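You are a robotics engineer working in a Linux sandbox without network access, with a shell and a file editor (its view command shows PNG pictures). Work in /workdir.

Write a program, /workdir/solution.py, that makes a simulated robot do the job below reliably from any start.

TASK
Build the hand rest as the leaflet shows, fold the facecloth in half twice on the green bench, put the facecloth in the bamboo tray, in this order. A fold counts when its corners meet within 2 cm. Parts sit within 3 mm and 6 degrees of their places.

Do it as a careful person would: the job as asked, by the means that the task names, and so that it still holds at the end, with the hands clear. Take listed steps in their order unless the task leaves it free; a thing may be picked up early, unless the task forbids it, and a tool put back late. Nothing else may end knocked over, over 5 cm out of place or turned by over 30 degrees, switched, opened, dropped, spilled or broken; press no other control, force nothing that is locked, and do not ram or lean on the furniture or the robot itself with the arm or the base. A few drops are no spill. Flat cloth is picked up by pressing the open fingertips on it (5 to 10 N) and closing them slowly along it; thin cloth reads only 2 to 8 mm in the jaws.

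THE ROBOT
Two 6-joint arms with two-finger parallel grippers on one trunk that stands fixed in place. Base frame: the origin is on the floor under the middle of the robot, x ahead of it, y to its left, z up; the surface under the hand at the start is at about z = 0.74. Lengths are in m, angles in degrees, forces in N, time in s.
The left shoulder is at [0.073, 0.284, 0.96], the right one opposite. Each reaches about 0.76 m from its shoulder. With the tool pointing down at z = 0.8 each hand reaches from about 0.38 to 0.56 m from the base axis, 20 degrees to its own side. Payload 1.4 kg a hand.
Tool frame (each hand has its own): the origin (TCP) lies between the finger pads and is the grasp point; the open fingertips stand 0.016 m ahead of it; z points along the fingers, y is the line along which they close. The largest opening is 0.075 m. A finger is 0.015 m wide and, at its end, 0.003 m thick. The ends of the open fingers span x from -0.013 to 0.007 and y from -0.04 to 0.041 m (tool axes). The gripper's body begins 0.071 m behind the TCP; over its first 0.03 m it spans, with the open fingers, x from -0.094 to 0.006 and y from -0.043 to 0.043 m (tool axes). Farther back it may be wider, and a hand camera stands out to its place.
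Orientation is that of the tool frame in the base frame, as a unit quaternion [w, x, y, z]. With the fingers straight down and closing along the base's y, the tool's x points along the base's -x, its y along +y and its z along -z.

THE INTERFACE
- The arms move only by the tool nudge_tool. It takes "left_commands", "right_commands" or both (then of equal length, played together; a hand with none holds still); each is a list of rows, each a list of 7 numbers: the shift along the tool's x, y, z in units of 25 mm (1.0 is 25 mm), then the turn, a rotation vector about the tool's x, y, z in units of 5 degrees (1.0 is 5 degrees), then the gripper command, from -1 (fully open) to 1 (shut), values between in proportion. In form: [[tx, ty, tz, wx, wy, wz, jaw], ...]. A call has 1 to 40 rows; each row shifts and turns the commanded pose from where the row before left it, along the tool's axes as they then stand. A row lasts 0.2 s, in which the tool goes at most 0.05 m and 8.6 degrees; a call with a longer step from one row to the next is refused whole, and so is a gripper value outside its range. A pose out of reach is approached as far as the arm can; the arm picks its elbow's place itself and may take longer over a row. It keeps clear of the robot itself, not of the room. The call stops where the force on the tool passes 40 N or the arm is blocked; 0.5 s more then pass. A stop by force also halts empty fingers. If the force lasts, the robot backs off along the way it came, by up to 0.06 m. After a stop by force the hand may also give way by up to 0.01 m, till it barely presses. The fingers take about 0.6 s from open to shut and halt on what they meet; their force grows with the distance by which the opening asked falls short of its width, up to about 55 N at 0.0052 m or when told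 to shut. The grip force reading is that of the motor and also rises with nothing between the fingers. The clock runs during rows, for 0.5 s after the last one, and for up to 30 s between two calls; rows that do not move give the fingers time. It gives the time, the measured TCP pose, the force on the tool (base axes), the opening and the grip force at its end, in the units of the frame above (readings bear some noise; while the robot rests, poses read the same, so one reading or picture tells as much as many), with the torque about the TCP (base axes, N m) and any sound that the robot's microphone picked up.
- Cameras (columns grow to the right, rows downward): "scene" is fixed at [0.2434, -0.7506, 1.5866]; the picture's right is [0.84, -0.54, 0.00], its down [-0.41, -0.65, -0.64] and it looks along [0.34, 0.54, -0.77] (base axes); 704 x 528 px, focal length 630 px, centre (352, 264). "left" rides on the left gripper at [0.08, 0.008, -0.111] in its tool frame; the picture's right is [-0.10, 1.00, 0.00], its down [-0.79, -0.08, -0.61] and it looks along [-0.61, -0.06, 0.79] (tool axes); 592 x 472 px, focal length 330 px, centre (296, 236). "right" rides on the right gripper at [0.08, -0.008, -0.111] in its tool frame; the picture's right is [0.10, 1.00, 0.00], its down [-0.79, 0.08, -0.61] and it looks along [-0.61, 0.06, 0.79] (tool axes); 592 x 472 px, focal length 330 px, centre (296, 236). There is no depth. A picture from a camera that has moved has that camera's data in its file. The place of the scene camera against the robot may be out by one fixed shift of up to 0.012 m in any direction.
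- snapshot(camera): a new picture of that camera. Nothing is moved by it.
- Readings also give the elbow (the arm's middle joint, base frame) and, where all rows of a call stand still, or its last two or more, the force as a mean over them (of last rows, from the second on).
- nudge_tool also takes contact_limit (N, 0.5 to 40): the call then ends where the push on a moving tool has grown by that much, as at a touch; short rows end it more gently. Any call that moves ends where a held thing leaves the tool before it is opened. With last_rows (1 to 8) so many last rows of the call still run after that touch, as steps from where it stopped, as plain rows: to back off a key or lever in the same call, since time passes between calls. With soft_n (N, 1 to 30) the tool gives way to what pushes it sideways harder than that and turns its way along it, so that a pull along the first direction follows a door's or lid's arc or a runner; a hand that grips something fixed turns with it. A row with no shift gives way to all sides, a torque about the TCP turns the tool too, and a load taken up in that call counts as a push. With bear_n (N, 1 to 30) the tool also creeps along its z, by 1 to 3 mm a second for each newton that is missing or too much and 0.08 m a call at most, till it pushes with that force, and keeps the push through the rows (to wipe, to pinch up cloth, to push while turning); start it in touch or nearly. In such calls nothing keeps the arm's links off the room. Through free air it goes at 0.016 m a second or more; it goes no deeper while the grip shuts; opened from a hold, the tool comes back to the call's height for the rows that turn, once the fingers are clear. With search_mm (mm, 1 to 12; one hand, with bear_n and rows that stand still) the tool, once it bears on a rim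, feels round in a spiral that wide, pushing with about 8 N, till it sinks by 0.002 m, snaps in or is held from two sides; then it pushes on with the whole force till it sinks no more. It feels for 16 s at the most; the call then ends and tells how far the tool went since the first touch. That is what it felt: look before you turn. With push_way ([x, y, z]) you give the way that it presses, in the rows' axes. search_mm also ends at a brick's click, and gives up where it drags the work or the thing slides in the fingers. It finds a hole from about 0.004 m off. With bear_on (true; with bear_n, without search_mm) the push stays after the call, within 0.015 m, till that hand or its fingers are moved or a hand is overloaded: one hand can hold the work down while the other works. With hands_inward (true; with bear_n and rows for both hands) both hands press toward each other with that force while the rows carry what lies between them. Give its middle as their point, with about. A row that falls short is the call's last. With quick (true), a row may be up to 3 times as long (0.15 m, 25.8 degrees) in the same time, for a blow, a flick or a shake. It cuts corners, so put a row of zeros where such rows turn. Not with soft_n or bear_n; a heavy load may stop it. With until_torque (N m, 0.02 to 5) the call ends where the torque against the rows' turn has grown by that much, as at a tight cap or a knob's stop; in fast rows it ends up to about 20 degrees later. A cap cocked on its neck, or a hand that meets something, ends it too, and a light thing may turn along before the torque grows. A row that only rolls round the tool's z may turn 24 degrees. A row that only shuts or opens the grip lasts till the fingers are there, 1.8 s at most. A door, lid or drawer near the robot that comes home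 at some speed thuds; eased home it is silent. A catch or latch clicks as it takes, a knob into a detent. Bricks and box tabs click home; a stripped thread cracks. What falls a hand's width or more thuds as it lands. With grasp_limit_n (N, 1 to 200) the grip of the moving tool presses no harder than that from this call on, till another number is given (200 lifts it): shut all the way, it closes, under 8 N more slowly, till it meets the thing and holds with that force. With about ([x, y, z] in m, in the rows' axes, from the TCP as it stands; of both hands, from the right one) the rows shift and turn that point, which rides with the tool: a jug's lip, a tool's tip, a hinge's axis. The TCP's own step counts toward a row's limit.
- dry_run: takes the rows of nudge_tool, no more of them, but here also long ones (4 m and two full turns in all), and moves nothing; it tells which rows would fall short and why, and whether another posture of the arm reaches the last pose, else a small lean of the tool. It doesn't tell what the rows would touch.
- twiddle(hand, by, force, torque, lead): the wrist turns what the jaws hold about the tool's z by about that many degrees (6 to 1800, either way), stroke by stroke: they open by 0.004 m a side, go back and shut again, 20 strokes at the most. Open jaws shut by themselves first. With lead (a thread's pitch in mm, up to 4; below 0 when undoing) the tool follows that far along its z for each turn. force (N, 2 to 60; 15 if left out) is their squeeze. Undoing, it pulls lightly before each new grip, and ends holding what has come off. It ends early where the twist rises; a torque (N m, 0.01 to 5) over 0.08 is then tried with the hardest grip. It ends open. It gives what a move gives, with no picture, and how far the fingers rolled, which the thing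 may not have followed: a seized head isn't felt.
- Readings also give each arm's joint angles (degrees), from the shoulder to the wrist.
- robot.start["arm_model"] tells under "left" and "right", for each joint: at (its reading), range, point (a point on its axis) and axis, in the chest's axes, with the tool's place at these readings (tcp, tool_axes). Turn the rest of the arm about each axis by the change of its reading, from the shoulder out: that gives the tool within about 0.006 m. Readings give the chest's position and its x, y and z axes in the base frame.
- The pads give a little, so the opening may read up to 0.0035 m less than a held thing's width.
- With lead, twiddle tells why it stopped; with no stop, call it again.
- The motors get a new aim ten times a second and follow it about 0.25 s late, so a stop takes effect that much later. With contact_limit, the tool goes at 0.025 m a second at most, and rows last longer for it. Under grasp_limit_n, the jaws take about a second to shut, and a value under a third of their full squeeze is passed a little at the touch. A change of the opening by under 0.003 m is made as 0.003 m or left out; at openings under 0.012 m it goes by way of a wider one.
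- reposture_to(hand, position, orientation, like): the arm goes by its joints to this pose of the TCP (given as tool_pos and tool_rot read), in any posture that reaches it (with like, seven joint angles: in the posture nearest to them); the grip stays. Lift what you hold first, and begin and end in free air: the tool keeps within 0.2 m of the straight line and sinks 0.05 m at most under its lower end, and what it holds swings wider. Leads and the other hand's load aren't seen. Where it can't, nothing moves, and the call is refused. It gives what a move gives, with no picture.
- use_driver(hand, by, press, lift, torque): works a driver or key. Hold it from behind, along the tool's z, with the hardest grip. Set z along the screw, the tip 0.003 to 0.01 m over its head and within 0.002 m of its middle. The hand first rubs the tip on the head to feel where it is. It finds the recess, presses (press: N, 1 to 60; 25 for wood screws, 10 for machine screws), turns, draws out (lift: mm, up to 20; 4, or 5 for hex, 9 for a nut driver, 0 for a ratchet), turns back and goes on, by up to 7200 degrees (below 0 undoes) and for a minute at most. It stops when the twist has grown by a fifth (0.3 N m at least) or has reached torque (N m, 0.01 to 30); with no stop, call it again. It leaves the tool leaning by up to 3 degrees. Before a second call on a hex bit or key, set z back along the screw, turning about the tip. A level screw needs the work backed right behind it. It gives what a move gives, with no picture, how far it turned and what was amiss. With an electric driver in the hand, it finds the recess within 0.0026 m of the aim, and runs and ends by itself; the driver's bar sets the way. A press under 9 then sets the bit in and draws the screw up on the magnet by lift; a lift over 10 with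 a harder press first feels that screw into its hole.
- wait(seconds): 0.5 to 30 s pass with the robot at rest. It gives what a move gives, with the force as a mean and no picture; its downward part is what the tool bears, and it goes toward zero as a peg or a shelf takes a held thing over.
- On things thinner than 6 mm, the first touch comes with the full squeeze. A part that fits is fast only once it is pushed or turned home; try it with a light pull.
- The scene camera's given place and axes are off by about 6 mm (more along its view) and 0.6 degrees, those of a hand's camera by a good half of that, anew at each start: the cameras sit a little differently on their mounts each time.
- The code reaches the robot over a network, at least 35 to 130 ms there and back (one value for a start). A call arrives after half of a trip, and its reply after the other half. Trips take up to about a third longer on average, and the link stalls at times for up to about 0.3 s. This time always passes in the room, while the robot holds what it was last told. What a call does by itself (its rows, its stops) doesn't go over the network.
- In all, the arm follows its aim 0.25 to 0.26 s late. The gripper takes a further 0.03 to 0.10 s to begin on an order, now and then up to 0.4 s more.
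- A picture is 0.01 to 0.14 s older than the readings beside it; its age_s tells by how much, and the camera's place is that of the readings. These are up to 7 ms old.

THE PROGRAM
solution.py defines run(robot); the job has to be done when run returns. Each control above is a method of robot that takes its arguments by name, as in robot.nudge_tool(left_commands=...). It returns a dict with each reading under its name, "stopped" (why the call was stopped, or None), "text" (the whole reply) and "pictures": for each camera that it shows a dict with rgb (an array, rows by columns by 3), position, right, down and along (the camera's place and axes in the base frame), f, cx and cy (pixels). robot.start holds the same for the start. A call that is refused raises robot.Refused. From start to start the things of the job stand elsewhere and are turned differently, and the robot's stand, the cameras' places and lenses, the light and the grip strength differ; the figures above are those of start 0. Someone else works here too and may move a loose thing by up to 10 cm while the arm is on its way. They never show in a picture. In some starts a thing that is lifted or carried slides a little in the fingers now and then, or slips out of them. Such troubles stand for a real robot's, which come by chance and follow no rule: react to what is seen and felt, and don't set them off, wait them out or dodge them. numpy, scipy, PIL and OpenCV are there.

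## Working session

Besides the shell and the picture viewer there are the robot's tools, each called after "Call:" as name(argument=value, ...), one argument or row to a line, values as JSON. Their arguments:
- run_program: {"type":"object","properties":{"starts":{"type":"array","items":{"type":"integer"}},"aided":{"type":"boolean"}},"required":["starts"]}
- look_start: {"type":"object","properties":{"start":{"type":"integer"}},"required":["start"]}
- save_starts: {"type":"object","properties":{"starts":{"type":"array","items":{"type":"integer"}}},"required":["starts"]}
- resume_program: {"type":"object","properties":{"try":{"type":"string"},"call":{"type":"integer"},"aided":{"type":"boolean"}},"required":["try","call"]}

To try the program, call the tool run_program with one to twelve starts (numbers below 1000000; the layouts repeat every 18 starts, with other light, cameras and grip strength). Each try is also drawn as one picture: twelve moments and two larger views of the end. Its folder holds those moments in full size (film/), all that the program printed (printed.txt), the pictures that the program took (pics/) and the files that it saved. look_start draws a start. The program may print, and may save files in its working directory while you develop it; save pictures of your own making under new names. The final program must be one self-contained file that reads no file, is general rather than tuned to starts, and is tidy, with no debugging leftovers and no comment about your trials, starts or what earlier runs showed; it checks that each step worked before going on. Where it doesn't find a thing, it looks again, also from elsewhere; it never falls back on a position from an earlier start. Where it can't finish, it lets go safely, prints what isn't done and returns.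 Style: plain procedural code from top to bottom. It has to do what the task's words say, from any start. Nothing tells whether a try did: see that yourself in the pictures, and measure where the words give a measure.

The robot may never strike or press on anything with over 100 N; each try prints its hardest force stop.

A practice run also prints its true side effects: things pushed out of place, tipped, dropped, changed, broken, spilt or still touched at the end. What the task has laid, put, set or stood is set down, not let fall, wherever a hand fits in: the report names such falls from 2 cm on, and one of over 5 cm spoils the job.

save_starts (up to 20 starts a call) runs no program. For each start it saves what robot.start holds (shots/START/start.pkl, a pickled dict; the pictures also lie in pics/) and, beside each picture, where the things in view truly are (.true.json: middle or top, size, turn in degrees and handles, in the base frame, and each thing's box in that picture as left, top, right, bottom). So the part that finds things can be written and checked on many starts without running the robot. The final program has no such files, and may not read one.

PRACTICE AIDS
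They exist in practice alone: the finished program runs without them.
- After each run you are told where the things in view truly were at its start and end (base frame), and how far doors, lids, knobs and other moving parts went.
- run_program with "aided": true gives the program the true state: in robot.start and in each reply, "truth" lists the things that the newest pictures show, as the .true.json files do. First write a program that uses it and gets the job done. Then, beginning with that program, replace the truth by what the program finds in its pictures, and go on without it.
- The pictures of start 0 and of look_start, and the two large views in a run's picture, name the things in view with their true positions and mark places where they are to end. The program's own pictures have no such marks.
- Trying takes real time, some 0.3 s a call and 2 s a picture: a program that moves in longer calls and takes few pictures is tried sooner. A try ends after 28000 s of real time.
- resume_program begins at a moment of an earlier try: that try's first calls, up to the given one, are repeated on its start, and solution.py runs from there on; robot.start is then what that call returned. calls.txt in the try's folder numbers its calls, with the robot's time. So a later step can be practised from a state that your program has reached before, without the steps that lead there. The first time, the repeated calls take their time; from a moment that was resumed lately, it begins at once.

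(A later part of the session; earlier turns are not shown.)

```bash
cd /workdir && cat src/a_base.py src/b_edges.py
```

```text
import cv2
import numpy as np
from scipy import ndimage
from scipy.optimize import least_squares
from scipy.spatial.transform import Rotation

UP = np.array([0.0, 0.0, 1.0])
HANDS = ("left", "right")
MAX_OPENING = 0.075
TIP = 0.016
S = {}


class Unfinished(Exception):
    """A step that could not be brought about."""


# ---------------------------------------------------------------- geometry

def unit(v):
    v = np.asarray(v, float)
    return v / max(np.linalg.norm(v), 1e-12)


def wrap(angle, period=360.0):
    return (angle + period / 2) % period - period / 2


def way(heading):
    return np.array([np.cos(np.radians(heading)), np.sin(np.radians(heading)), 0.0])


def heading_of(v):
    return float(np.degrees(np.arctan2(v[1], v[0])))


def turn(axis, degrees):
    return Rotation.from_rotvec(unit(axis) * np.radians(degrees)).as_matrix()


def ramp(value, zero, one):
    return np.clip((value - zero) / (one - zero), 0, 1)


def rotvec(R):
    return Rotation.from_matrix(R).as_rotvec()


def frame(R, p):
    T = np.eye(4)
    T[:3, :3] = R
    T[:3, 3] = p
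    return T


def inverse(T):
    return frame(T[:3, :3].T, -T[:3, :3].T @ T[:3, 3])


def apply(T, points):
    return np.asarray(points, float) @ T[:3, :3].T + T[:3, 3]


def shifted(T, v):
    return frame(T[:3, :3], T[:3, 3] + v)


def nudge(x):
    """The pose for a shift and a rotation vector."""
    return frame(Rotation.from_rotvec(x[3:]).as_matrix(), x[:3])


def offset(A, B):
    """The shift and rotation vector, in A's axes, that lead to B."""
    D = inverse(A) @ B
    return np.concatenate([D[:3, 3], rotvec(D[:3, :3])])


def spread(*sizes):
    """Covariance of a pose from its three shifts (m) and three turns (degrees)."""
    return np.diag((np.concatenate([sizes[:3], np.radians(sizes[3:])]) + 1e-7) ** 2)


def blend(A, B, s):
    R = A[:3, :3] @ Rotation.from_rotvec(s * rotvec(A[:3, :3].T @ B[:3, :3])).as_matrix()
    return frame(R, (1 - s) * A[:3, 3] + s * B[:3, 3])


def down_pose(p, heading, pitch=0.0, roll=0.0):
    """Fingers down, camera looking along heading; pitch swings the tips that way, roll to its left."""
    ahead, left = way(heading), way(heading + 90)
    R = np.column_stack([-ahead, left, -UP])
    return frame(turn(ahead, roll) @ turn(left, -pitch) @ R, p)


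# ---------------------------------------------------------------- arm model

def read_arm_model(start):
    chest = frame(np.array(start["chest axes"]).T, start["chest position"])
    S["arm"] = {}
    for hand in HANDS:
        model = start["arm_model"][hand]
        P, A, at = apply(chest, model["point"]), np.array(model["axis"]), model["at"]
        wrist = P[5] + A[5] * np.dot(P[6] - P[5], A[5])
        upper, fore = P[3] - P[1], P[4] - P[3]
        bend = np.degrees(np.arccos(np.dot(unit(upper), unit(fore))))
        S["arm"][hand] = dict(
            base=np.array([P[0][0], P[0][1], P[1][2]]), offset=np.linalg.norm((P[1] - P[0])[:2]),
            links=[np.linalg.norm(v) for v in (upper, fore, wrist - P[4])],
            wrist=np.array(model["tool_axes"]) @ (wrist - apply(chest, model["tcp"])),
            kink=at[3] - bend, range=np.array(model["range"])[[0, 1, 3, 4, 5, 6]], sign=A[0][2])


def joints(hand, T):
    """Joint angles for a tool pose and the length by which the arm could still stretch."""
    arm = S["arm"][hand]
    l1, l2, l3 = arm["links"]
    z = T[:3, 2]
    w = apply(T, arm["wrist"]) - arm["base"]
    azimuth = heading_of(w)
    out, side = way(azimuth), way(azimuth + 90)
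    slope = np.arctan2(z @ out, z[2]) % (2 * np.pi)
    r = w @ out - arm["offset"] - l3 * np.sin(slope)
    h = w[2] - l3 * np.cos(slope)
    d = np.hypot(r, h)
    bend = np.arccos(np.clip((d * d - l1 * l1 - l2 * l2) / (2 * l1 * l2), -1, 1))
    q2 = np.degrees(np.arctan2(r, h) - np.arctan2(l2 * np.sin(bend), l1 + l2 * np.cos(bend)))
    q3 = np.degrees(bend) + arm["kink"]
    q5 = 90 - np.degrees(np.arcsin(np.clip(z @ side, -1, 1))) * arm["sign"]
    y0 = unit(side - z * (z @ side))
    q6 = np.degrees(np.arctan2(np.cross(y0, T[:3, 1]) @ z, y0 @ T[:3, 1])) * arm["sign"]
    return np.array([azimuth * arm["sign"], q2, q3, np.degrees(slope) - q2 - q3, q5, q6]), l1 + l2 - d


def tool_at(hand, q):
    """The tool pose for these joint angles."""
    arm = S["arm"][hand]
    out, side = way(q[0] * arm["sign"]), way(q[0] * arm["sign"] + 90)
    slopes = np.radians([q[1], q[1] + q[2] - arm["kink"], q[1] + q[2] + q[3]])
    links = np.outer(np.sin(slopes), out) + np.outer(np.cos(slopes), UP)
    swing = np.radians(90 - q[4]) * arm["sign"]
    z = np.cos(swing) * links[2] + np.sin(swing) * side
    y = turn(z, q[5] * arm["sign"]) @ unit(side - z * (z @ side))
    R = np.column_stack([np.cross(y, z), y, z])
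    return frame(R, arm["base"] + arm["offset"] * out + arm["links"] @ links - R @ arm["wrist"])


def joint_axes(hand, T):
    """A point on each joint's axis and its direction, with the tool at T."""
    arm = S["arm"][hand]
    l1, l2, l3 = arm["links"]
    q = joints(hand, T)[0]
    out, side = way(q[0] * arm["sign"]), way(q[0] * arm["sign"] + 90)
    link = lambda angle: np.sin(np.radians(angle)) * out + np.cos(np.radians(angle)) * UP
    shoulder, wrist = arm["base"] + arm["offset"] * out, apply(T, arm["wrist"])
    last = link(q[1] + q[2] + q[3])
    points = [arm["base"], shoulder, shoulder + l1 * link(q[1]), wrist - l3 * last, wrist, wrist]
    return np.array(points), np.array([UP, side, side, side, np.cross(side, last), T[:3, 2]])


# ---------------------------------------------------------------- moving

def take(reply):
    S["now"] = reply
    return reply


def pose(hand):
    w, x, y, z = S["now"][hand + "_tool_rot"]
    return frame(Rotation.from_quat([x, y, z, w]).as_matrix(), S["now"][hand + "_tool_pos"])


def opening(hand):
    return S["now"][hand + "_opening"]


def jaw_value(width):
    return float(np.clip(1 - 2 * width / MAX_OPENING, -1, 1))


def row(A, B, width):
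    D = inverse(A) @ B
    return [*map(float, D[:3, 3] / 0.025), *map(float, np.degrees(rotvec(D[:3, :3])) / 5), jaw_value(width)]


def play(paths, widths=None, **options):
    """Run each hand through its list of commanded poses, one a row."""
    rows = {}
    for hand, path in paths.items():
        asked = np.broadcast_to((widths or {}).get(hand, S["jaw"][hand]), len(path))
        rows[hand] = [row(A, B, w) for A, B, w in zip([S["aim"][hand]] + list(path), path, asked)]
        S["jaw"][hand] = float(asked[-1])
    count = len(next(iter(rows.values())))
    for i in range(0, count, 40):
        reply = take(S["robot"].nudge_tool(**{h + "_commands": r[i:i + 40] for h, r in rows.items()}, **options))
        reply["short"] = "out of reach" in reply["text"]
        if reply["stopped"] or reply["short"]:
            log('  cut short:', reply['stopped'], reply['text'][-300:] if reply['short'] else '') if 'force on the tool changed' not in str(reply['stopped']) else 0  #dev
            break
    for hand, path in paths.items():
        S["aim"][hand] = pose(hand) if reply["stopped"] or reply["short"] or options.get("bear_n") else path[-1]
    return reply


def route(start, goals, speed, spin=30.0, count=None):
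    """Poses along straight legs through the goals, eased at both ends."""
    knots = [start] + list(goals)
    times = [max(np.linalg.norm(B[:3, 3] - A[:3, 3]) / speed,
                 np.degrees(np.linalg.norm(rotvec(A[:3, :3].T @ B[:3, :3]))) / spin, 1e-6)
             for A, B in zip(knots, knots[1:])]
    ends = np.concatenate([[0], np.cumsum(times)])
    n = count or int(np.ceil(ends[-1] / 0.2)) + 2
    steps = np.minimum(np.minimum(np.arange(n) + 1, n - np.arange(n)), 2.0) ** 1.3
    path = []
    for t in np.cumsum(steps) / steps.sum() * ends[-1]:
        k = min(np.searchsorted(ends, t, side="right") - 1, len(times) - 1)
        path.append(blend(knots[k], knots[k + 1], min((t - ends[k]) / times[k], 1.0)))
    return path


def sweep(hand, A, B):
    """Poses from A to B with the joints turning evenly."""
    a, b = joints(hand, A)[0], joints(hand, B)[0]
    return [tool_at(hand, a + s * (b - a)) for s in np.linspace(0, 1, int(np.abs(b - a).max() / 8) + 3)[1:-1]] + [B]


def move(hand, *goals, speed=0.18, width=None, **options):
    path = route(S["aim"][hand], goals, speed)
    return play({hand: path}, None if width is None else {hand: width}, **options)


def move_both(goals, speed=0.18, widths=None, **options):
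    count = max(len(route(S["aim"][h], g, speed)) for h, g in goals.items())
    return play({h: route(S["aim"][h], g, speed, count=count) for h, g in goals.items()}, widths, **options)


def set_jaws(hand, width, rows=1, **options):
    widths = np.linspace(S["jaw"][hand], width, rows + 1)[1:]
    return play({hand: [S["aim"][hand]] * rows}, {hand: widths}, **options)


def begin(robot):
    S.clear()
    S["robot"] = robot
    take(robot.start)
    read_arm_model(robot.start)
    S["aim"] = {hand: pose(hand) for hand in HANDS}
    S["jaw"] = {hand: MAX_OPENING for hand in HANDS}


# ---------------------------------------------------------------- pictures

# Outer and inner outline of one finger in the tool frame (y counted outward from its pad), and the gripper's body.
FINGER_OUT = np.array([[0.0054, 0.0028, 0.0145], [0.0058, 0.0075, -0.0131], [0.006, 0.0185, -0.0397], [0.006, 0.023, -0.071]])
FINGER_IN = np.array([[0.0051, 0.0005, 0.0146], [-0.0052, 0.0004, 0.0148], [-0.0172, 0.0002, 0.0006],
                      [-0.0369, 0.0015, -0.0219], [-0.066, 0.0, -0.060]])
PALM = np.array([[x, y, z] for x in (-0.094, 0.008) for y in (-0.048, 0.048) for z in (-0.068, -0.095)])


def view_of(picture):
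    R = Rotation.from_matrix(np.column_stack([picture["right"], picture["down"], picture["along"]])).as_matrix()
    rgb = np.ascontiguousarray(picture["rgb"]).astype(np.uint8)
    smooth = cv2.GaussianBlur(rgb.astype(np.float32), (0, 0), 0.8)
    return dict(rgb=rgb, smooth=smooth + 12, T=frame(R, picture["position"]), f=picture["f"],
                centre=np.array([picture["cx"], picture["cy"]]) - 0.5, free=np.ones(rgb.shape[:2], np.uint8))


def mask_gripper(view, mount, width):
    """Mark what a hand's own gripper hides from its camera."""
    own = dict(view, T=mount)
    pieces = [np.vstack([FINGER_OUT[:2], FINGER_IN[:3]]), np.vstack([FINGER_OUT[1:], FINGER_IN[2:]])]
    hidden = np.zeros_like(view["free"])
    for points in [PALM] + [(p + [0, width / 2, 0]) * [1, side, 1] for p in pieces for side in (-1, 1)]:
        cv2.fillConvexPoly(hidden, cv2.convexHull(np.round(project(own, points)).astype(np.int32)), 1)
    view["free"] = 1 - cv2.dilate(hidden, np.ones((7, 7), np.uint8))


def project(view, points):
    c = apply(inverse(view["T"]), points)
    return view["centre"] + view["f"] * c[..., :2] / np.maximum(c[..., 2:], 0.01)


def on_plane(view, pixels, z):
    """Where the rays through these pixels meet the level plane at height z."""
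    d = (np.asarray(pixels, float) - view["centre"]) / view["f"]
    rays = np.concatenate([d, np.ones_like(d[..., :1])], -1) @ view["T"][:3, :3].T
    return view["T"][:3, 3] + rays * ((z - view["T"][2, 3]) / np.minimum(rays[..., 2:], -1e-3))


def sample(image, pixels, nearest=False):
    pixels = np.asarray(pixels, np.float32)
    flat = pixels.reshape(-1, 2)
    padded = np.zeros((-(-max(len(flat), 1) // 1024) * 1024, 2), np.float32)
    padded[:len(flat)] = np.clip(flat, -3000, 3000)
    out = cv2.remap(image, padded.reshape(-1, 1024, 2), None, cv2.INTER_NEAREST if nearest else cv2.INTER_LINEAR,
                    borderMode=cv2.BORDER_CONSTANT if nearest else cv2.BORDER_REPLICATE)
    return out.reshape((-1,) + image.shape[2:])[:len(flat)].reshape(pixels.shape[:-1] + image.shape[2:])


# ---------------------------------------------------------------- fitting shapes to edges

SCALES = (7, 5, 3.5, 2.5, 1.5, 1.0)


def ring(size, radius, z, centre=(0, 0), step=0.005):
    """Points round a rounded rectangle, with their outward normals."""
    a, b = size[0] / 2 - radius, size[1] / 2 - radius
    points, normals = [], []
    for k, (corner, length) in enumerate((((a, b), 2 * a), ((-a, b), 2 * b), ((-a, -b), 2 * a), ((a, -b), 2 * b))):
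        count = int(round(radius * np.pi / 2 / step * 1.5))
        for angle in 90 * k + (np.arange(count) + 0.5) * 90 / max(count, 1):
            points.append(np.array([*corner, z]) + radius * way(angle))
            normals.append(way(angle))
        count = int(length / step)
        for s in (np.arange(count) + 0.5) * length / max(count, 1):
            points.append(np.array([*corner, z]) + radius * way(90 * k + 90) + s * way(90 * k + 180))
            normals.append(way(90 * k + 90))
    return np.array(points) + [*centre, 0], np.array(normals)


def edge(outline, facing=0, bright=0, tangents=None):
    """Edge points. facing: the side of the wall that must face the camera (0: any); bright: the lighter side."""
    points, normals = outline
    return dict(p=points, n=normals, t=np.cross(UP, normals) if tangents is None else tangents,
                facing=np.full(len(points), facing), bright=np.full(len(points), bright))


def join(*edges):
    return {key: np.concatenate([e[key] for e in edges]) for key in edges[0]}


def walk(corners, step):
    """Evenly spaced points along a chain of corners, and the chain's direction at each."""
    legs = np.diff(corners, axis=0)
    lengths = np.maximum(np.linalg.norm(legs, axis=1), 1e-9)
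    ends = np.concatenate([[0], np.cumsum(lengths)])
    s = np.arange(step / 2, ends[-1], step)
    k = np.searchsorted(ends, s, side="right") - 1
    tangents = legs[k] / lengths[k, None]
    return corners[k] + (s - ends[k])[:, None] * tangents, tangents


def silhouette(surface, eye, step=0.003):
    """Edge points of a convex body as seen from eye."""
    ahead = -unit(eye)
    side = unit(np.cross(ahead, np.eye(3)[np.argmin(np.abs(ahead))]))
    rays = surface - eye
    flat = rays @ np.column_stack([side, np.cross(ahead, side)]) / np.maximum(rays @ ahead, 1e-3)[:, None]
    hull = cv2.convexHull(flat.astype(np.float32), returnPoints=False)[:, 0]
    points, tangents = walk(surface[np.append(hull, hull[0])], step)
    normals = np.cross(tangents, points - eye)
    normals *= (np.sign((normals * points).sum(1)) / np.linalg.norm(normals, axis=1))[:, None]
    return edge((points, normals), tangents=tangents)


def finger_edges(width):
    parts = []
    for side in (-1, 1):
        for corners, outward in ((FINGER_OUT[:3], 1), (FINGER_IN[:4], -1)):
            points, tangents = walk((corners + [0, width / 2, 0]) * [1, side, 1], 0.0025)
            parts.append(edge((points, np.tile([0.0, side * outward, 0.0], (len(points), 1))), 0, 1, tangents))
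    return join(*parts)


def behind(view, points, T, size, margin=0.002):
    """Which points the box with this middle and size hides from the camera."""
    local, eye = apply(inverse(T), points), apply(inverse(T), view["T"][:3, 3])
    half = np.array(size) / 2 + [margin, margin, 0]
    d = eye - local
    d[np.abs(d) < 1e-9] = 1e-9
    t0, t1 = (-half - local) / d, (half - local) / d
    return np.maximum(np.minimum(t0, t1).max(1), 0.004) < np.minimum(np.maximum(t0, t1).min(1), 1)


def seen_edges(view, edges, T, blockers=()):
    """The edge points in plain view: place, picture point, picture normal and lighter side."""
    if callable(edges):
        edges = edges(apply(inverse(T), view["T"][:3, 3]))
    X = apply(T, edges["p"])
    to_eye = view["T"][:3, 3] - X
    normal = edges["n"] @ T[:3, :3].T
    facing = (to_eye * normal).sum(1) / np.linalg.norm(to_eye, axis=1) * edges["facing"]
    u = project(view, X)
    along = project(view, X + 0.001 * edges["t"] @ T[:3, :3].T) - u
    across = np.column_stack([along[:, 1], -along[:, 0]]) / np.maximum(np.linalg.norm(along, axis=1), 1e-9)[:, None]
    across *= np.where(((project(view, X + 0.001 * normal) - u) * across).sum(1) < 0, -1, 1)[:, None]
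    keep = ((edges["facing"] == 0) | (facing > 0.1)) & (to_eye @ view["T"][:3, 2] < -0.03)
    for side in (-3, 3):
        keep &= sample(view["free"], u + side * across, nearest=True) > 0
    for B, size in blockers:
        keep &= ~behind(view, X, B, size)
    return X[keep], u[keep], across[keep], edges["bright"][keep]


def edge_strength(view, u, across, bright, reach):
    """Offsets along each normal and how much of an edge there is at each, from 0 to 1."""
    offsets = np.arange(-reach - 1, reach + 1.1, 0.5)
    along = np.column_stack([-across[:, 1], across[:, 0]])
    line = u[:, None] + offsets[None, :, None] * across[:, None]
    profile = sum(sample(view["smooth"], line + s * along[:, None]) for s in (-2, -0.7, 0.7, 2)) / 4
    step = np.log(profile[:, 4:] / profile[:, :-4])
    light = step.mean(2)
    colour = np.linalg.norm(step - light[..., None], axis=2)
    light = np.where(light * bright[:, None] < 0, 0.3 * light, light)
    size = np.hypot(light, 2.0 * colour)
    slope = size * (profile[:, 4:] + profile[:, :-4]).mean(2)
    crest = slope / np.maximum(ndimage.maximum_filter1d(slope, 7, axis=1), 1e-6)
    free = sample(view["free"], line[:, 2:-2], nearest=True)
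    return offsets[2:-2], size ** 2 / (size ** 2 + 0.07 ** 2) * crest ** 8 * free


def fit_edges(view, edges, T, doubt, blockers=(), scales=SCALES, home=None):
    """Move a shape from T till its edges lie on the picture's. doubt: the covariance of its pose about home.
    Gives the pose, the covariance left, the number of edge points in view and the share that match."""
    home = T if home is None else home
    stiff = np.linalg.inv(doubt)
    for scale in scales:
        X, u, across, bright = seen_edges(view, edges, T, blockers)
        if len(X) < 8:
            return dict(T=T, doubt=doubt, share=0.0, count=len(X))
        offsets, strength = edge_strength(view, u, across, bright, int(3 * scale + 2))
        local = apply(inverse(T), X)
        motions = [*np.eye(3), *(np.cross(axis, local) for axis in np.eye(3))]
        J = np.column_stack([((project(view, apply(T, local + 1e-5 * m)) - u) * across).sum(1) / 1e-5 for m in motions])
        away, x = offset(home, T), np.zeros(6)
        for _ in range(8):
            weights = strength * np.exp(-0.5 * ((offsets - (J @ x)[:, None]) / scale) ** 2)
            total = weights.sum(1)
            target = (weights * offsets).sum(1) / np.maximum(total, 1e-9)
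            w = total / (total + 0.6) / (3 * scale ** 2)
            firmness = J.T @ (J * w[:, None]) + stiff
            x = np.linalg.solve(firmness, J.T @ (w * target) - stiff @ away)
        share = float((strength * (np.abs(offsets - (J @ x)[:, None]) < 1.0)).max(1).mean())
        T = T @ nudge(x)
    return dict(T=T, doubt=np.linalg.inv(firmness), share=share, count=len(X))


def best_fit(view, edges, T, doubt, blockers=(), tries=6, enough=0.85, lengthwise=(), hop=0.0):
    """fit_edges, begun anew from other likely poses while the match is poor; finely from these steps along its x.
    With hop, the best fit is also tried that far to each side, where it may have taken one line for its neighbour."""
    root, dice, fits = np.linalg.cholesky(doubt), np.random.default_rng(0), []

    def attempt(start, scales):
        fit = fit_edges(view, edges, start, doubt, blockers, scales, T)
        away = np.linalg.solve(root, offset(T, fit["T"]))
        fits.append(dict(fit, merit=fit["share"] - (away @ away + 40) / (4 * fit["count"] + 40)))
        return max(fits, key=lambda fit: fit["merit"])

    starts = [(root @ dice.normal(size=6) * (k > 0), SCALES) for k in range(tries + 1)]
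    starts[1:1] = [(root[:, 0] * step, SCALES[3:]) for step in lengthwise]
    for x, scales in starts:
        best = attempt(T @ nudge(x), scales)
        if best["share"] > enough:
            break
    for heading in range(0, 360 * (hop > 0), 90):
        best = attempt(best["T"] @ frame(np.eye(3), hop * way(heading)), SCALES[2:])
    return best


def top_view(view, z, low, high, step):
    """The picture laid out on the level plane at height z (rows along x, columns along y), and what of it is seen."""
    grid = np.stack(np.meshgrid(np.arange(low[0], high[0], step), np.arange(low[1], high[1], step), [z], indexing="ij"), -1)[:, :, 0]
    pixels, rays = project(view, grid), grid - view["T"][:3, 3]
    steep = (rays @ view["T"][:3, 2] > 0.02) & (-rays[..., 2] > 0.4 * np.linalg.norm(rays, axis=2))
    return grid, pixels, (sample(view["free"], pixels, nearest=True) > 0) & steep
```

```bash
cd /workdir && cat src/c_things.py src/d_calib.py src/e_find.py
```

```text
# ---------------------------------------------------------------- the kit (each frame in the middle of its part)

BENCH_Z = 0.74
TRAY_SIZE = (0.235, 0.286, 0.022)
WELL_SIZE, WELL_MIDDLE, WELL_FLOOR = (0.219, 0.209), (0.0, -0.031), -0.004
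HOLES, HOLE_WIDTH = ((-0.0697, 0.1105), (0.0697, 0.1105)), 0.0243
POCKETS, POCKET_SIZE = ((-0.0507, 0.0), (0.0507, 0.0)), (0.0813, 0.0396)
SIZE = dict(leg=(0.0228, 0.0228, 0.070), bridge=(0.198, 0.0495, 0.019), cushion=(0.080, 0.038, 0.024))

TRAY_EDGES = join(
    edge(ring(TRAY_SIZE[:2], 0.0115, 0.0099)), edge(ring((0.234, 0.2855), 0.0115, -0.011), facing=1),
    edge(ring(WELL_SIZE, 0.006, 0.0098, WELL_MIDDLE), bright=1),
    *[edge(ring((HOLE_WIDTH, HOLE_WIDTH), HOLE_WIDTH / 2, 0.0095, hole), bright=1) for hole in HOLES])
TOP_EDGES = dict(bridge=join(*[edge(ring(POCKET_SIZE, 0.0, 0.008, pocket, 0.003), bright=1) for pocket in POCKETS]),
                 cushion=edge(ring(SIZE["cushion"][:2], 0.003, -0.007, step=0.003), facing=1, bright=-1))


def body(size, layers):
    """Points on a convex part, from its layers: height, inset and corner radius."""
    angles = [way(a) for a in np.arange(0, 360, 10) + 5]
    return np.array([np.sign(d) * [size[0] / 2 - inset - r, size[1] / 2 - inset - r, 0] + r * d + z * UP
                     for z, inset, r in layers for d in angles])


SURFACE = dict(
    leg=body(SIZE["leg"], [(s * z, inset, 0.0114 - inset) for s in (-1, 1) for z, inset in ((0.035, 0.0015), (0.0335, 0))]),
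    bridge=body(SIZE["bridge"], [(-0.0095, 0, 0.005), (0.0088, 0, 0.005), (0.0095, 0.0007, 0.0043)]),
    cushion=body(SIZE["cushion"], [(-0.0115, 0.0002, 0.003), (-0.007, 0, 0.003), (0.006, 0.0006, 0.006),
                                   (0.009, 0.0015, 0.005), (0.011, 0.004, 0.003), (0.0117, 0.007, 0.0)]))


def edges_of(kind, squeeze=1.0):
    """The edges of a part as a function of the eye's place; squeeze: the share of its width left in a grip."""
    scale = np.array([1.0, squeeze, 1.0])

    def edges(eye):
        outline = silhouette(SURFACE[kind] * scale, eye, 0.002 if kind == "leg" else 0.003)
        if kind in TOP_EDGES and eye[2] > 0.02:
            return join(outline, dict(TOP_EDGES[kind], p=TOP_EDGES[kind]["p"] * scale))
        return outline
    return edges


# The places in the order of the leaflet: the part, its middle in the tray's frame and how deep it sinks in.
SEATS = [("leg", (*HOLES[0], 0.031), 0.015), ("leg", (*HOLES[1], 0.031), 0.015), ("bridge", (0.0, HOLES[0][1], 0.065), 0.0105),
         ("cushion", (POCKETS[0][0], HOLES[0][1], 0.081), 0.0055), ("cushion", (POCKETS[1][0], HOLES[0][1], 0.081), 0.0055)]
TRAY_BOXES = [((0, 0.108, 0), (0.235, 0.070, 0.022)), ((0, -0.139, 0), (0.235, 0.008, 0.022)), ((0, 0, -0.0075), (0.235, 0.286, 0.007)),
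              ((-0.1135, 0, 0), (0.008, 0.286, 0.022)), ((0.1135, 0, 0), (0.008, 0.286, 0.022))]


# ---------------------------------------------------------------- where the hands truly are
# A Kalman filter keeps, for each arm, the errors of its joint readings, of its base, of its camera's mount and
# a rest that changes with the posture; and the tray's place. Every picture of the tray improves them.

JOINTS, BASE, MOUNT, REST = slice(0, 6), slice(6, 9), slice(9, 15), slice(15, 21)
ARM = dict(left=slice(0, 21), right=slice(21, 42))
TRAY = slice(42, 45)
REST_DOUBT = spread(0.0015, 0.0015, 0.0015, 0.3, 0.3, 0.3)
FIT_DOUBT = spread(0.0003, 0.0003, 0.0004, 0.12, 0.12, 0.05)


def true_pose(hand, T, x=None):
    """Where the tool is when it reads T."""
    x = (S["x"] if x is None else x)[ARM[hand]]
    points, axes = joint_axes(hand, T)
    for point, R in zip(points[::-1], Rotation.from_rotvec(axes * x[JOINTS, None]).as_matrix()[::-1]):
        T = frame(R, point - R @ point) @ T
    rest = nudge(x[REST])
    return frame(rest[:3, :3] @ T[:3, :3], T[:3, 3] + x[BASE] + rest[:3, 3])


def reading_for(hand, goal):
    """What the tool reads when it truly is at goal."""
    T = goal
    for _ in range(3):
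        T = goal @ inverse(true_pose(hand, T)) @ T
    return T


def here(hand):
    return true_pose(hand, pose(hand))


def mount(hand, x=None):
    return S["mount"][hand] @ nudge((S["x"] if x is None else x)[ARM[hand]][MOUNT])


def tray(x=None):
    px, py, yaw = (S["x"] if x is None else x)[TRAY]
    return frame(turn(UP, np.degrees(yaw)), [px, py, BENCH_Z + TRAY_SIZE[2] / 2])


def loosen(part, doubt, keep=1.0):
    """Let a part of the filter's state fade toward zero and grow less sure."""
    S["x"][part] *= keep
    S["P"][part, :] *= keep
    S["P"][:, part] *= keep
    S["P"][part, part] += doubt


def sensitivity(place, x):
    """How the pose place(x) changes with each entry of the state."""
    T = place(x)
    return np.column_stack([offset(T, place(x + 1e-6 * e)) / 1e-6 for e in np.eye(len(x))])


def learn(view, edges, place, blockers=(), start=None, need=0.6, hop=0.0):
    """Fit a shape whose pose in the camera should be place(state); a good fit improves the state."""
    x, P = S["x"], S["P"]
    H = sensitivity(place, x)
    doubt, T = H @ P @ H.T + FIT_DOUBT, view["T"] @ place(x)
    fit = best_fit(view, edges, T, doubt, blockers, 10, max(0.85, need), hop=hop) if start is None else \
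        fit_edges(view, edges, start, doubt, blockers, (2.5, 1.5, 1.0), T)
    fit["good"] = fit["share"] > need and fit["count"] >= 40
    if fit["good"]:
        gain = P @ H.T @ np.linalg.inv(doubt)
        error = offset(T, fit["T"])
        wanted = place(x) @ nudge(H @ gain @ error + offset(T @ nudge(error), fit["T"]))
        S["x"] = x + gain @ error
        S["x"] = S["x"] + gain @ offset(place(S["x"]), wanted)
        S["P"] = P - gain @ (doubt - fit["doubt"]) @ gain.T
    return fit


def start_filter(start):
    arm_doubt = np.concatenate([np.full(6, np.radians(2.3)) ** 2, np.full(3, 0.008) ** 2,
                                np.diag(spread(0.002, 0.002, 0.0035, 0.2, 0.2, 0.2)), np.diag(REST_DOUBT)])
    S["x"], S["P"] = np.zeros(45), np.diag(np.concatenate([arm_doubt, arm_doubt, np.ones(3)]))
    S["mount"] = {hand: inverse(pose(hand)) @ view_of(start["pictures"][hand])["T"] for hand in HANDS}
    S["looked"], S["fingers seen"] = {hand: pose(hand) for hand in HANDS}, {hand: False for hand in HANDS}


def placed(view):
    """Give a hand's picture the best known place of its camera."""
    view["tool"] = true_pose(view["hand"], view["read"])
    view["T"] = view["tool"] @ mount(view["hand"])
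    return view


def hand_view(hand, picture):
    moved = offset(S["looked"][hand], pose(hand))
    keep = np.exp(-np.linalg.norm(moved[:3]) / 0.25 - np.linalg.norm(moved[3:]) / 1.2 - 0.01)
    first = ARM[hand].start
    loosen(slice(first + REST.start, first + REST.stop), (1 - keep ** 2) * REST_DOUBT, keep)
    S["looked"][hand] = pose(hand)
    view = dict(view_of(picture), hand=hand, read=pose(hand))
    if not S["fingers seen"][hand] and opening(hand) > 0.07:
        S["fingers seen"][hand] = learn(dict(view, T=S["mount"][hand]), finger_edges(opening(hand)),
                                        lambda x: inverse(mount(hand, x)), need=0.9)["good"]
    mask_gripper(view, mount(hand), opening(hand))
    return placed(view)


def look(hand):
    return hand_view(hand, S["robot"].snapshot(camera=hand)["pictures"][hand])


def see_tray(view, blockers=(), start=None, need=0.7):
    """Fit the tray in a hand's picture and learn from it."""
    hand = view["hand"]
    loosen(TRAY, np.diag([0.0002, 0.0002, 0.001]) ** 2)
    fit = learn(view, TRAY_EDGES, lambda x: inverse(true_pose(hand, view["read"], x) @ mount(hand, x)) @ tray(x),
                blockers, start, need, hop=0.007)
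    placed(view)
    return fit


# ---------------------------------------------------------------- finding the tray and the parts

def tray_guesses(view, count=8, step=0.004):
    """Likely poses of the tray, by sliding its outline over the picture as seen from above."""
    grid, pixels, seen = top_view(view, BENCH_Z + TRAY_SIZE[2], (0.0, -0.85), (0.9, 0.85), step)
    flat = cv2.GaussianBlur(np.log(sample(view["smooth"], pixels)), (0, 0), 0.6)
    gx, gy = np.gradient(flat, axis=(0, 1))
    lines = ((gx + 1j * gy) ** 2).sum(2)
    lines *= ndimage.binary_erosion(seen, iterations=2) / (np.abs(lines) + 0.01)
    green = ramp(flat[..., 1] - flat[..., 0], 0, 0.08) * seen
    layers = [cv2.GaussianBlur(a.astype(np.float32), (0, 0), 1.2) for a in (lines.real, lines.imag, seen, green)]
    upper = TRAY_EDGES["facing"] == 0
    inside = np.array([[x, y, 0] for x in np.linspace(-0.1, 0.1, 7) for y in np.linspace(-0.125, 0.125, 7)])
    found = []
    for yaw in range(0, 360, 4):
        R = turn(UP, yaw)
        normals = (TRAY_EDGES["n"][upper] @ R.T @ [1, 1j, 0]) ** 2
        sums = []
        for layer, points, weights in zip(layers, [TRAY_EDGES["p"][upper]] * 3 + [inside], (normals.real, normals.imag, 1, 1)):
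            kernel = np.zeros((95, 95), np.float32)
            np.add.at(kernel, tuple(np.round((points @ R.T)[:, :2] / step + 47).astype(int).T), weights)
            sums.append(cv2.filter2D(layer, -1, kernel, borderType=cv2.BORDER_CONSTANT))
        score = (sums[0] + sums[1] - 3 * sums[3]) / (sums[2] + 120)
        at = np.unravel_index(score.argmax(), score.shape)
        found.append((score[at], yaw, grid[at] - UP * TRAY_SIZE[2] / 2))
    guesses = []
    for _, yaw, p in sorted(found, key=lambda f: -f[0]):
        if all(abs(wrap(yaw - a)) > 6 or np.linalg.norm(p - b) > 0.015 for a, b in guesses):
            guesses.append((yaw, p))
    return [frame(turn(UP, yaw), p) for yaw, p in guesses[:count]]


def search_tray(view):
    """The best fit of the tray anywhere in a picture whose camera's place is only roughly known."""
    doubt = spread(0.01, 0.01, 0.012, 3.5, 3.5, 3.0)
    fits = [best_fit(view, TRAY_EDGES, guess, doubt, [(guess @ part["T"], np.add(SIZE[part["kind"]], 0.01)) for part in S["built"].values()], 3)
            for guess in tray_guesses(view)]
    return max(fits, key=lambda fit: fit["merit"])


def tints(pixels):
    """Redness, yellowness and brightness, as logarithms."""
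    r, g, b = np.moveaxis(np.log(pixels), -1, 0)
    return np.stack([r - g, g - b, g], -1)


def note_bamboo(view):
    """Keep the colour of the tray's deck, against which the parts' colours are judged."""
    spots = apply(tray(), [[x, y, 0.011] for x in np.linspace(-0.1, 0.1, 21) for y in (0.082, 0.09, 0.13, 0.137)])
    pixels = project(view, spots)
    seen = sample(view["free"], pixels, nearest=True) > 0
    for B, size in part_boxes():
        seen &= ~behind(view, spots, B, size)
    if seen.sum() > 20:
        S["bamboo"][view["hand"]] = np.median(tints(sample(view["smooth"], pixels[seen])), axis=0)


def likeness(view, kind):
    """How much each pixel has the colour of this kind of part, from 0 to 1."""
    if kind not in view:
        red, yellow, light = np.moveaxis(tints(view["smooth"]) - S["bamboo"][view["hand"]], -1, 0)
        brown = red - 0.65 * yellow
        view[kind] = dict(
            leg=ramp(yellow, 0.10, 0.25),
            bridge=ramp(brown, 0.07, 0.14) * ramp(brown, 0.5, 0.4) * ramp(light, 0.2, -0.1),
            cushion=ramp(yellow, -0.10, -0.20) * ramp(red, -0.34, -0.28) * ramp(brown, 0.22, 0.14) * ramp(light, -1.0, -0.6),
        )[kind].astype(np.float32)
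    return view[kind]


def colour_match(view, kind, T, blockers):
    """By how much the part's colour is stronger within its outline than round it; 0 if little of it is in view."""
    points = silhouette(SURFACE[kind], apply(inverse(T), view["T"][:3, 3]))
    means = []
    for spots in (np.vstack([points["p"] * 0.4, points["p"] * 0.75]), points["p"] + 0.005 * points["n"]):
        spots = apply(T, spots)
        pixels = project(view, spots)
        seen = sample(view["free"], pixels, nearest=True) > 0
        for B, size in blockers:
            seen &= ~behind(view, spots, B, size)
        if seen.mean() < 0.25:
            return 0.0
        means.append(sample(likeness(view, kind), pixels[seen]).mean())
    return float(means[0] - means[1])


def floor_under(p):
    """Height of what a part rests on here: the tray's well, its rim and deck, or the bench."""
    local = apply(inverse(tray()), p)[:2]
    if (np.abs(local - WELL_MIDDLE) < np.array(WELL_SIZE) / 2).all():
        return tray()[2, 3] + WELL_FLOOR
    return BENCH_Z + TRAY_SIZE[2] * (np.abs(local) < np.array(TRAY_SIZE[:2]) / 2).all()


def in_axes(R, doubt):
    """A covariance given in outer axes, in the axes of a part that is turned by R."""
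    M = np.kron(np.eye(2), R.T)
    return M @ doubt @ M.T


def fit_part(view, kind, T, doubt, blockers):
    """Fit a part near T (doubt in the base's axes); its merit counts both outline and colour."""
    fit = best_fit(view, edges_of(kind), T, in_axes(T[:3, :3], doubt), blockers, 3, 0.92, (0, -0.8, 0.8, -1.6, 1.6))
    fit["colour"] = colour_match(view, kind, fit["T"], blockers)
    fit["good"] = fit["count"] >= 25 and fit["share"] > 0.45 and fit["colour"] > 0.35 and fit["share"] + fit["colour"] > 1.1
    fit["merit"] += fit["colour"]
    return fit


def paint_boxes(image, view, boxes, value):
    for B, size in boxes:
        corners = apply(B, np.array(np.meshgrid(*[(-s / 2, s / 2) for s in size])).reshape(3, -1).T)
        if apply(inverse(view["T"]), corners)[:, 2].min() > 0.02:
            cv2.fillConvexPoly(image, cv2.convexHull(np.clip(project(view, corners), -3000, 3000).astype(np.int32)), value)


def find_parts(view, kind, blockers):
    """All loose parts of this kind in the picture, standing or lying."""
    like = likeness(view, kind) * view["free"]
    paint_boxes(like, view, blockers, 0)
    votes = (2 * like - 1) * view["free"]
    count, _, stats, middles = cv2.connectedComponentsWithStats(
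        cv2.morphologyEx((like > 0.5).astype(np.uint8), cv2.MORPH_OPEN, np.ones((7, 7), np.uint8)))
    found = []
    for k in np.argsort(-stats[1:, 4])[:8] + 1:
        spot = on_plane(view, middles[k], BENCH_Z + 0.02)
        area = stats[k, 4] * (np.linalg.norm(spot - view["T"][:3, 3]) / view["f"]) ** 2
        if np.linalg.norm(spot - tray()[:3, 3]) > 0.33 or spot[0] < 0.17 or not 0.1 < area / (max(SIZE[kind]) * SIZE[kind][1]) < 5:
            continue
        fits = []
        for R0 in (np.eye(3), turn([0, 1, 0] if kind == "leg" else [1, 0, 0], 90)):
            height = np.abs(R0[2]) @ SIZE[kind] / 2
            options = [best_cover(view, votes, kind, turn(UP, yaw) @ R0, height, middles[k])
                       for yaw in (range(0, 180, 10) if kind != "leg" or R0[2, 2] < 0.5 else [0])]
            T = max(options, key=lambda option: option[0])[1]
            fits.append(fit_part(view, kind, T, spread(0.005, 0.005, 0.001, 0.5, 0.5, 6), blockers))
            fits[-1]["merit"] += 0.25 * R0[2, 2]
        found.append(max(fits, key=lambda fit: fit["merit"]))
        found[-1]["merit"] += 0.4 * (floor_under(found[-1]["T"][:3, 3]) > BENCH_Z)
        log('   cand', kind, [(round(f['share'], 2), round(f['colour'], 2), f['count'], mm(apply(inverse(tray()), f['T'][:3, 3])).tolist()) for f in fits]) if S.get('verbose') else 0  #dev
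    kept = []
    for fit in sorted(found, key=lambda fit: -fit["merit"]):
        if fit["good"] and fit["share"] + fit["colour"] > 1.25 and all(np.linalg.norm(fit["T"][:3, 3] - T[:3, 3]) > max(SIZE[kind]) * 0.4 for T in kept):
            kept.append(fit["T"])
    return kept


def best_cover(view, votes, kind, R, height, pixel):
    """Slide a part's outline over the votes near a pixel; gives the votes that it gathers at best, and its pose."""
    def resting(at):
        return frame(R, on_plane(view, at, floor_under(on_plane(view, at, BENCH_Z + 0.015 + height)) + height))
    coloured = SURFACE[kind][(SURFACE[kind] @ R[2] > 0) | (kind != "cushion")]
    hull = cv2.convexHull((project(view, apply(resting(pixel), coloured)) - pixel).astype(np.float32) / 2)
    reach = int(min(np.abs(hull).max(), 150)) + 2
    shape = np.zeros((2 * reach + 1, 2 * reach + 1), np.float32)
    cv2.fillConvexPoly(shape, np.round(hull + reach).astype(np.int32), 1)
    near = np.arange(-int(1.6 * reach), int(1.6 * reach) + 1) * 2.0
    sums = cv2.matchTemplate(sample(votes, np.stack(np.meshgrid(near, near), -1) + pixel, nearest=True), shape, cv2.TM_CCORR)
    _, most, _, at = cv2.minMaxLoc(sums)
    return most, resting(pixel + near[np.array(at) + reach])


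def part_boxes(but=None):
    """Pose and size of each known part that is not in a hand."""
    return [(tray() @ part["T"], SIZE[part["kind"]]) for part in S["loose"] + list(S["built"].values()) if part is not but]
```

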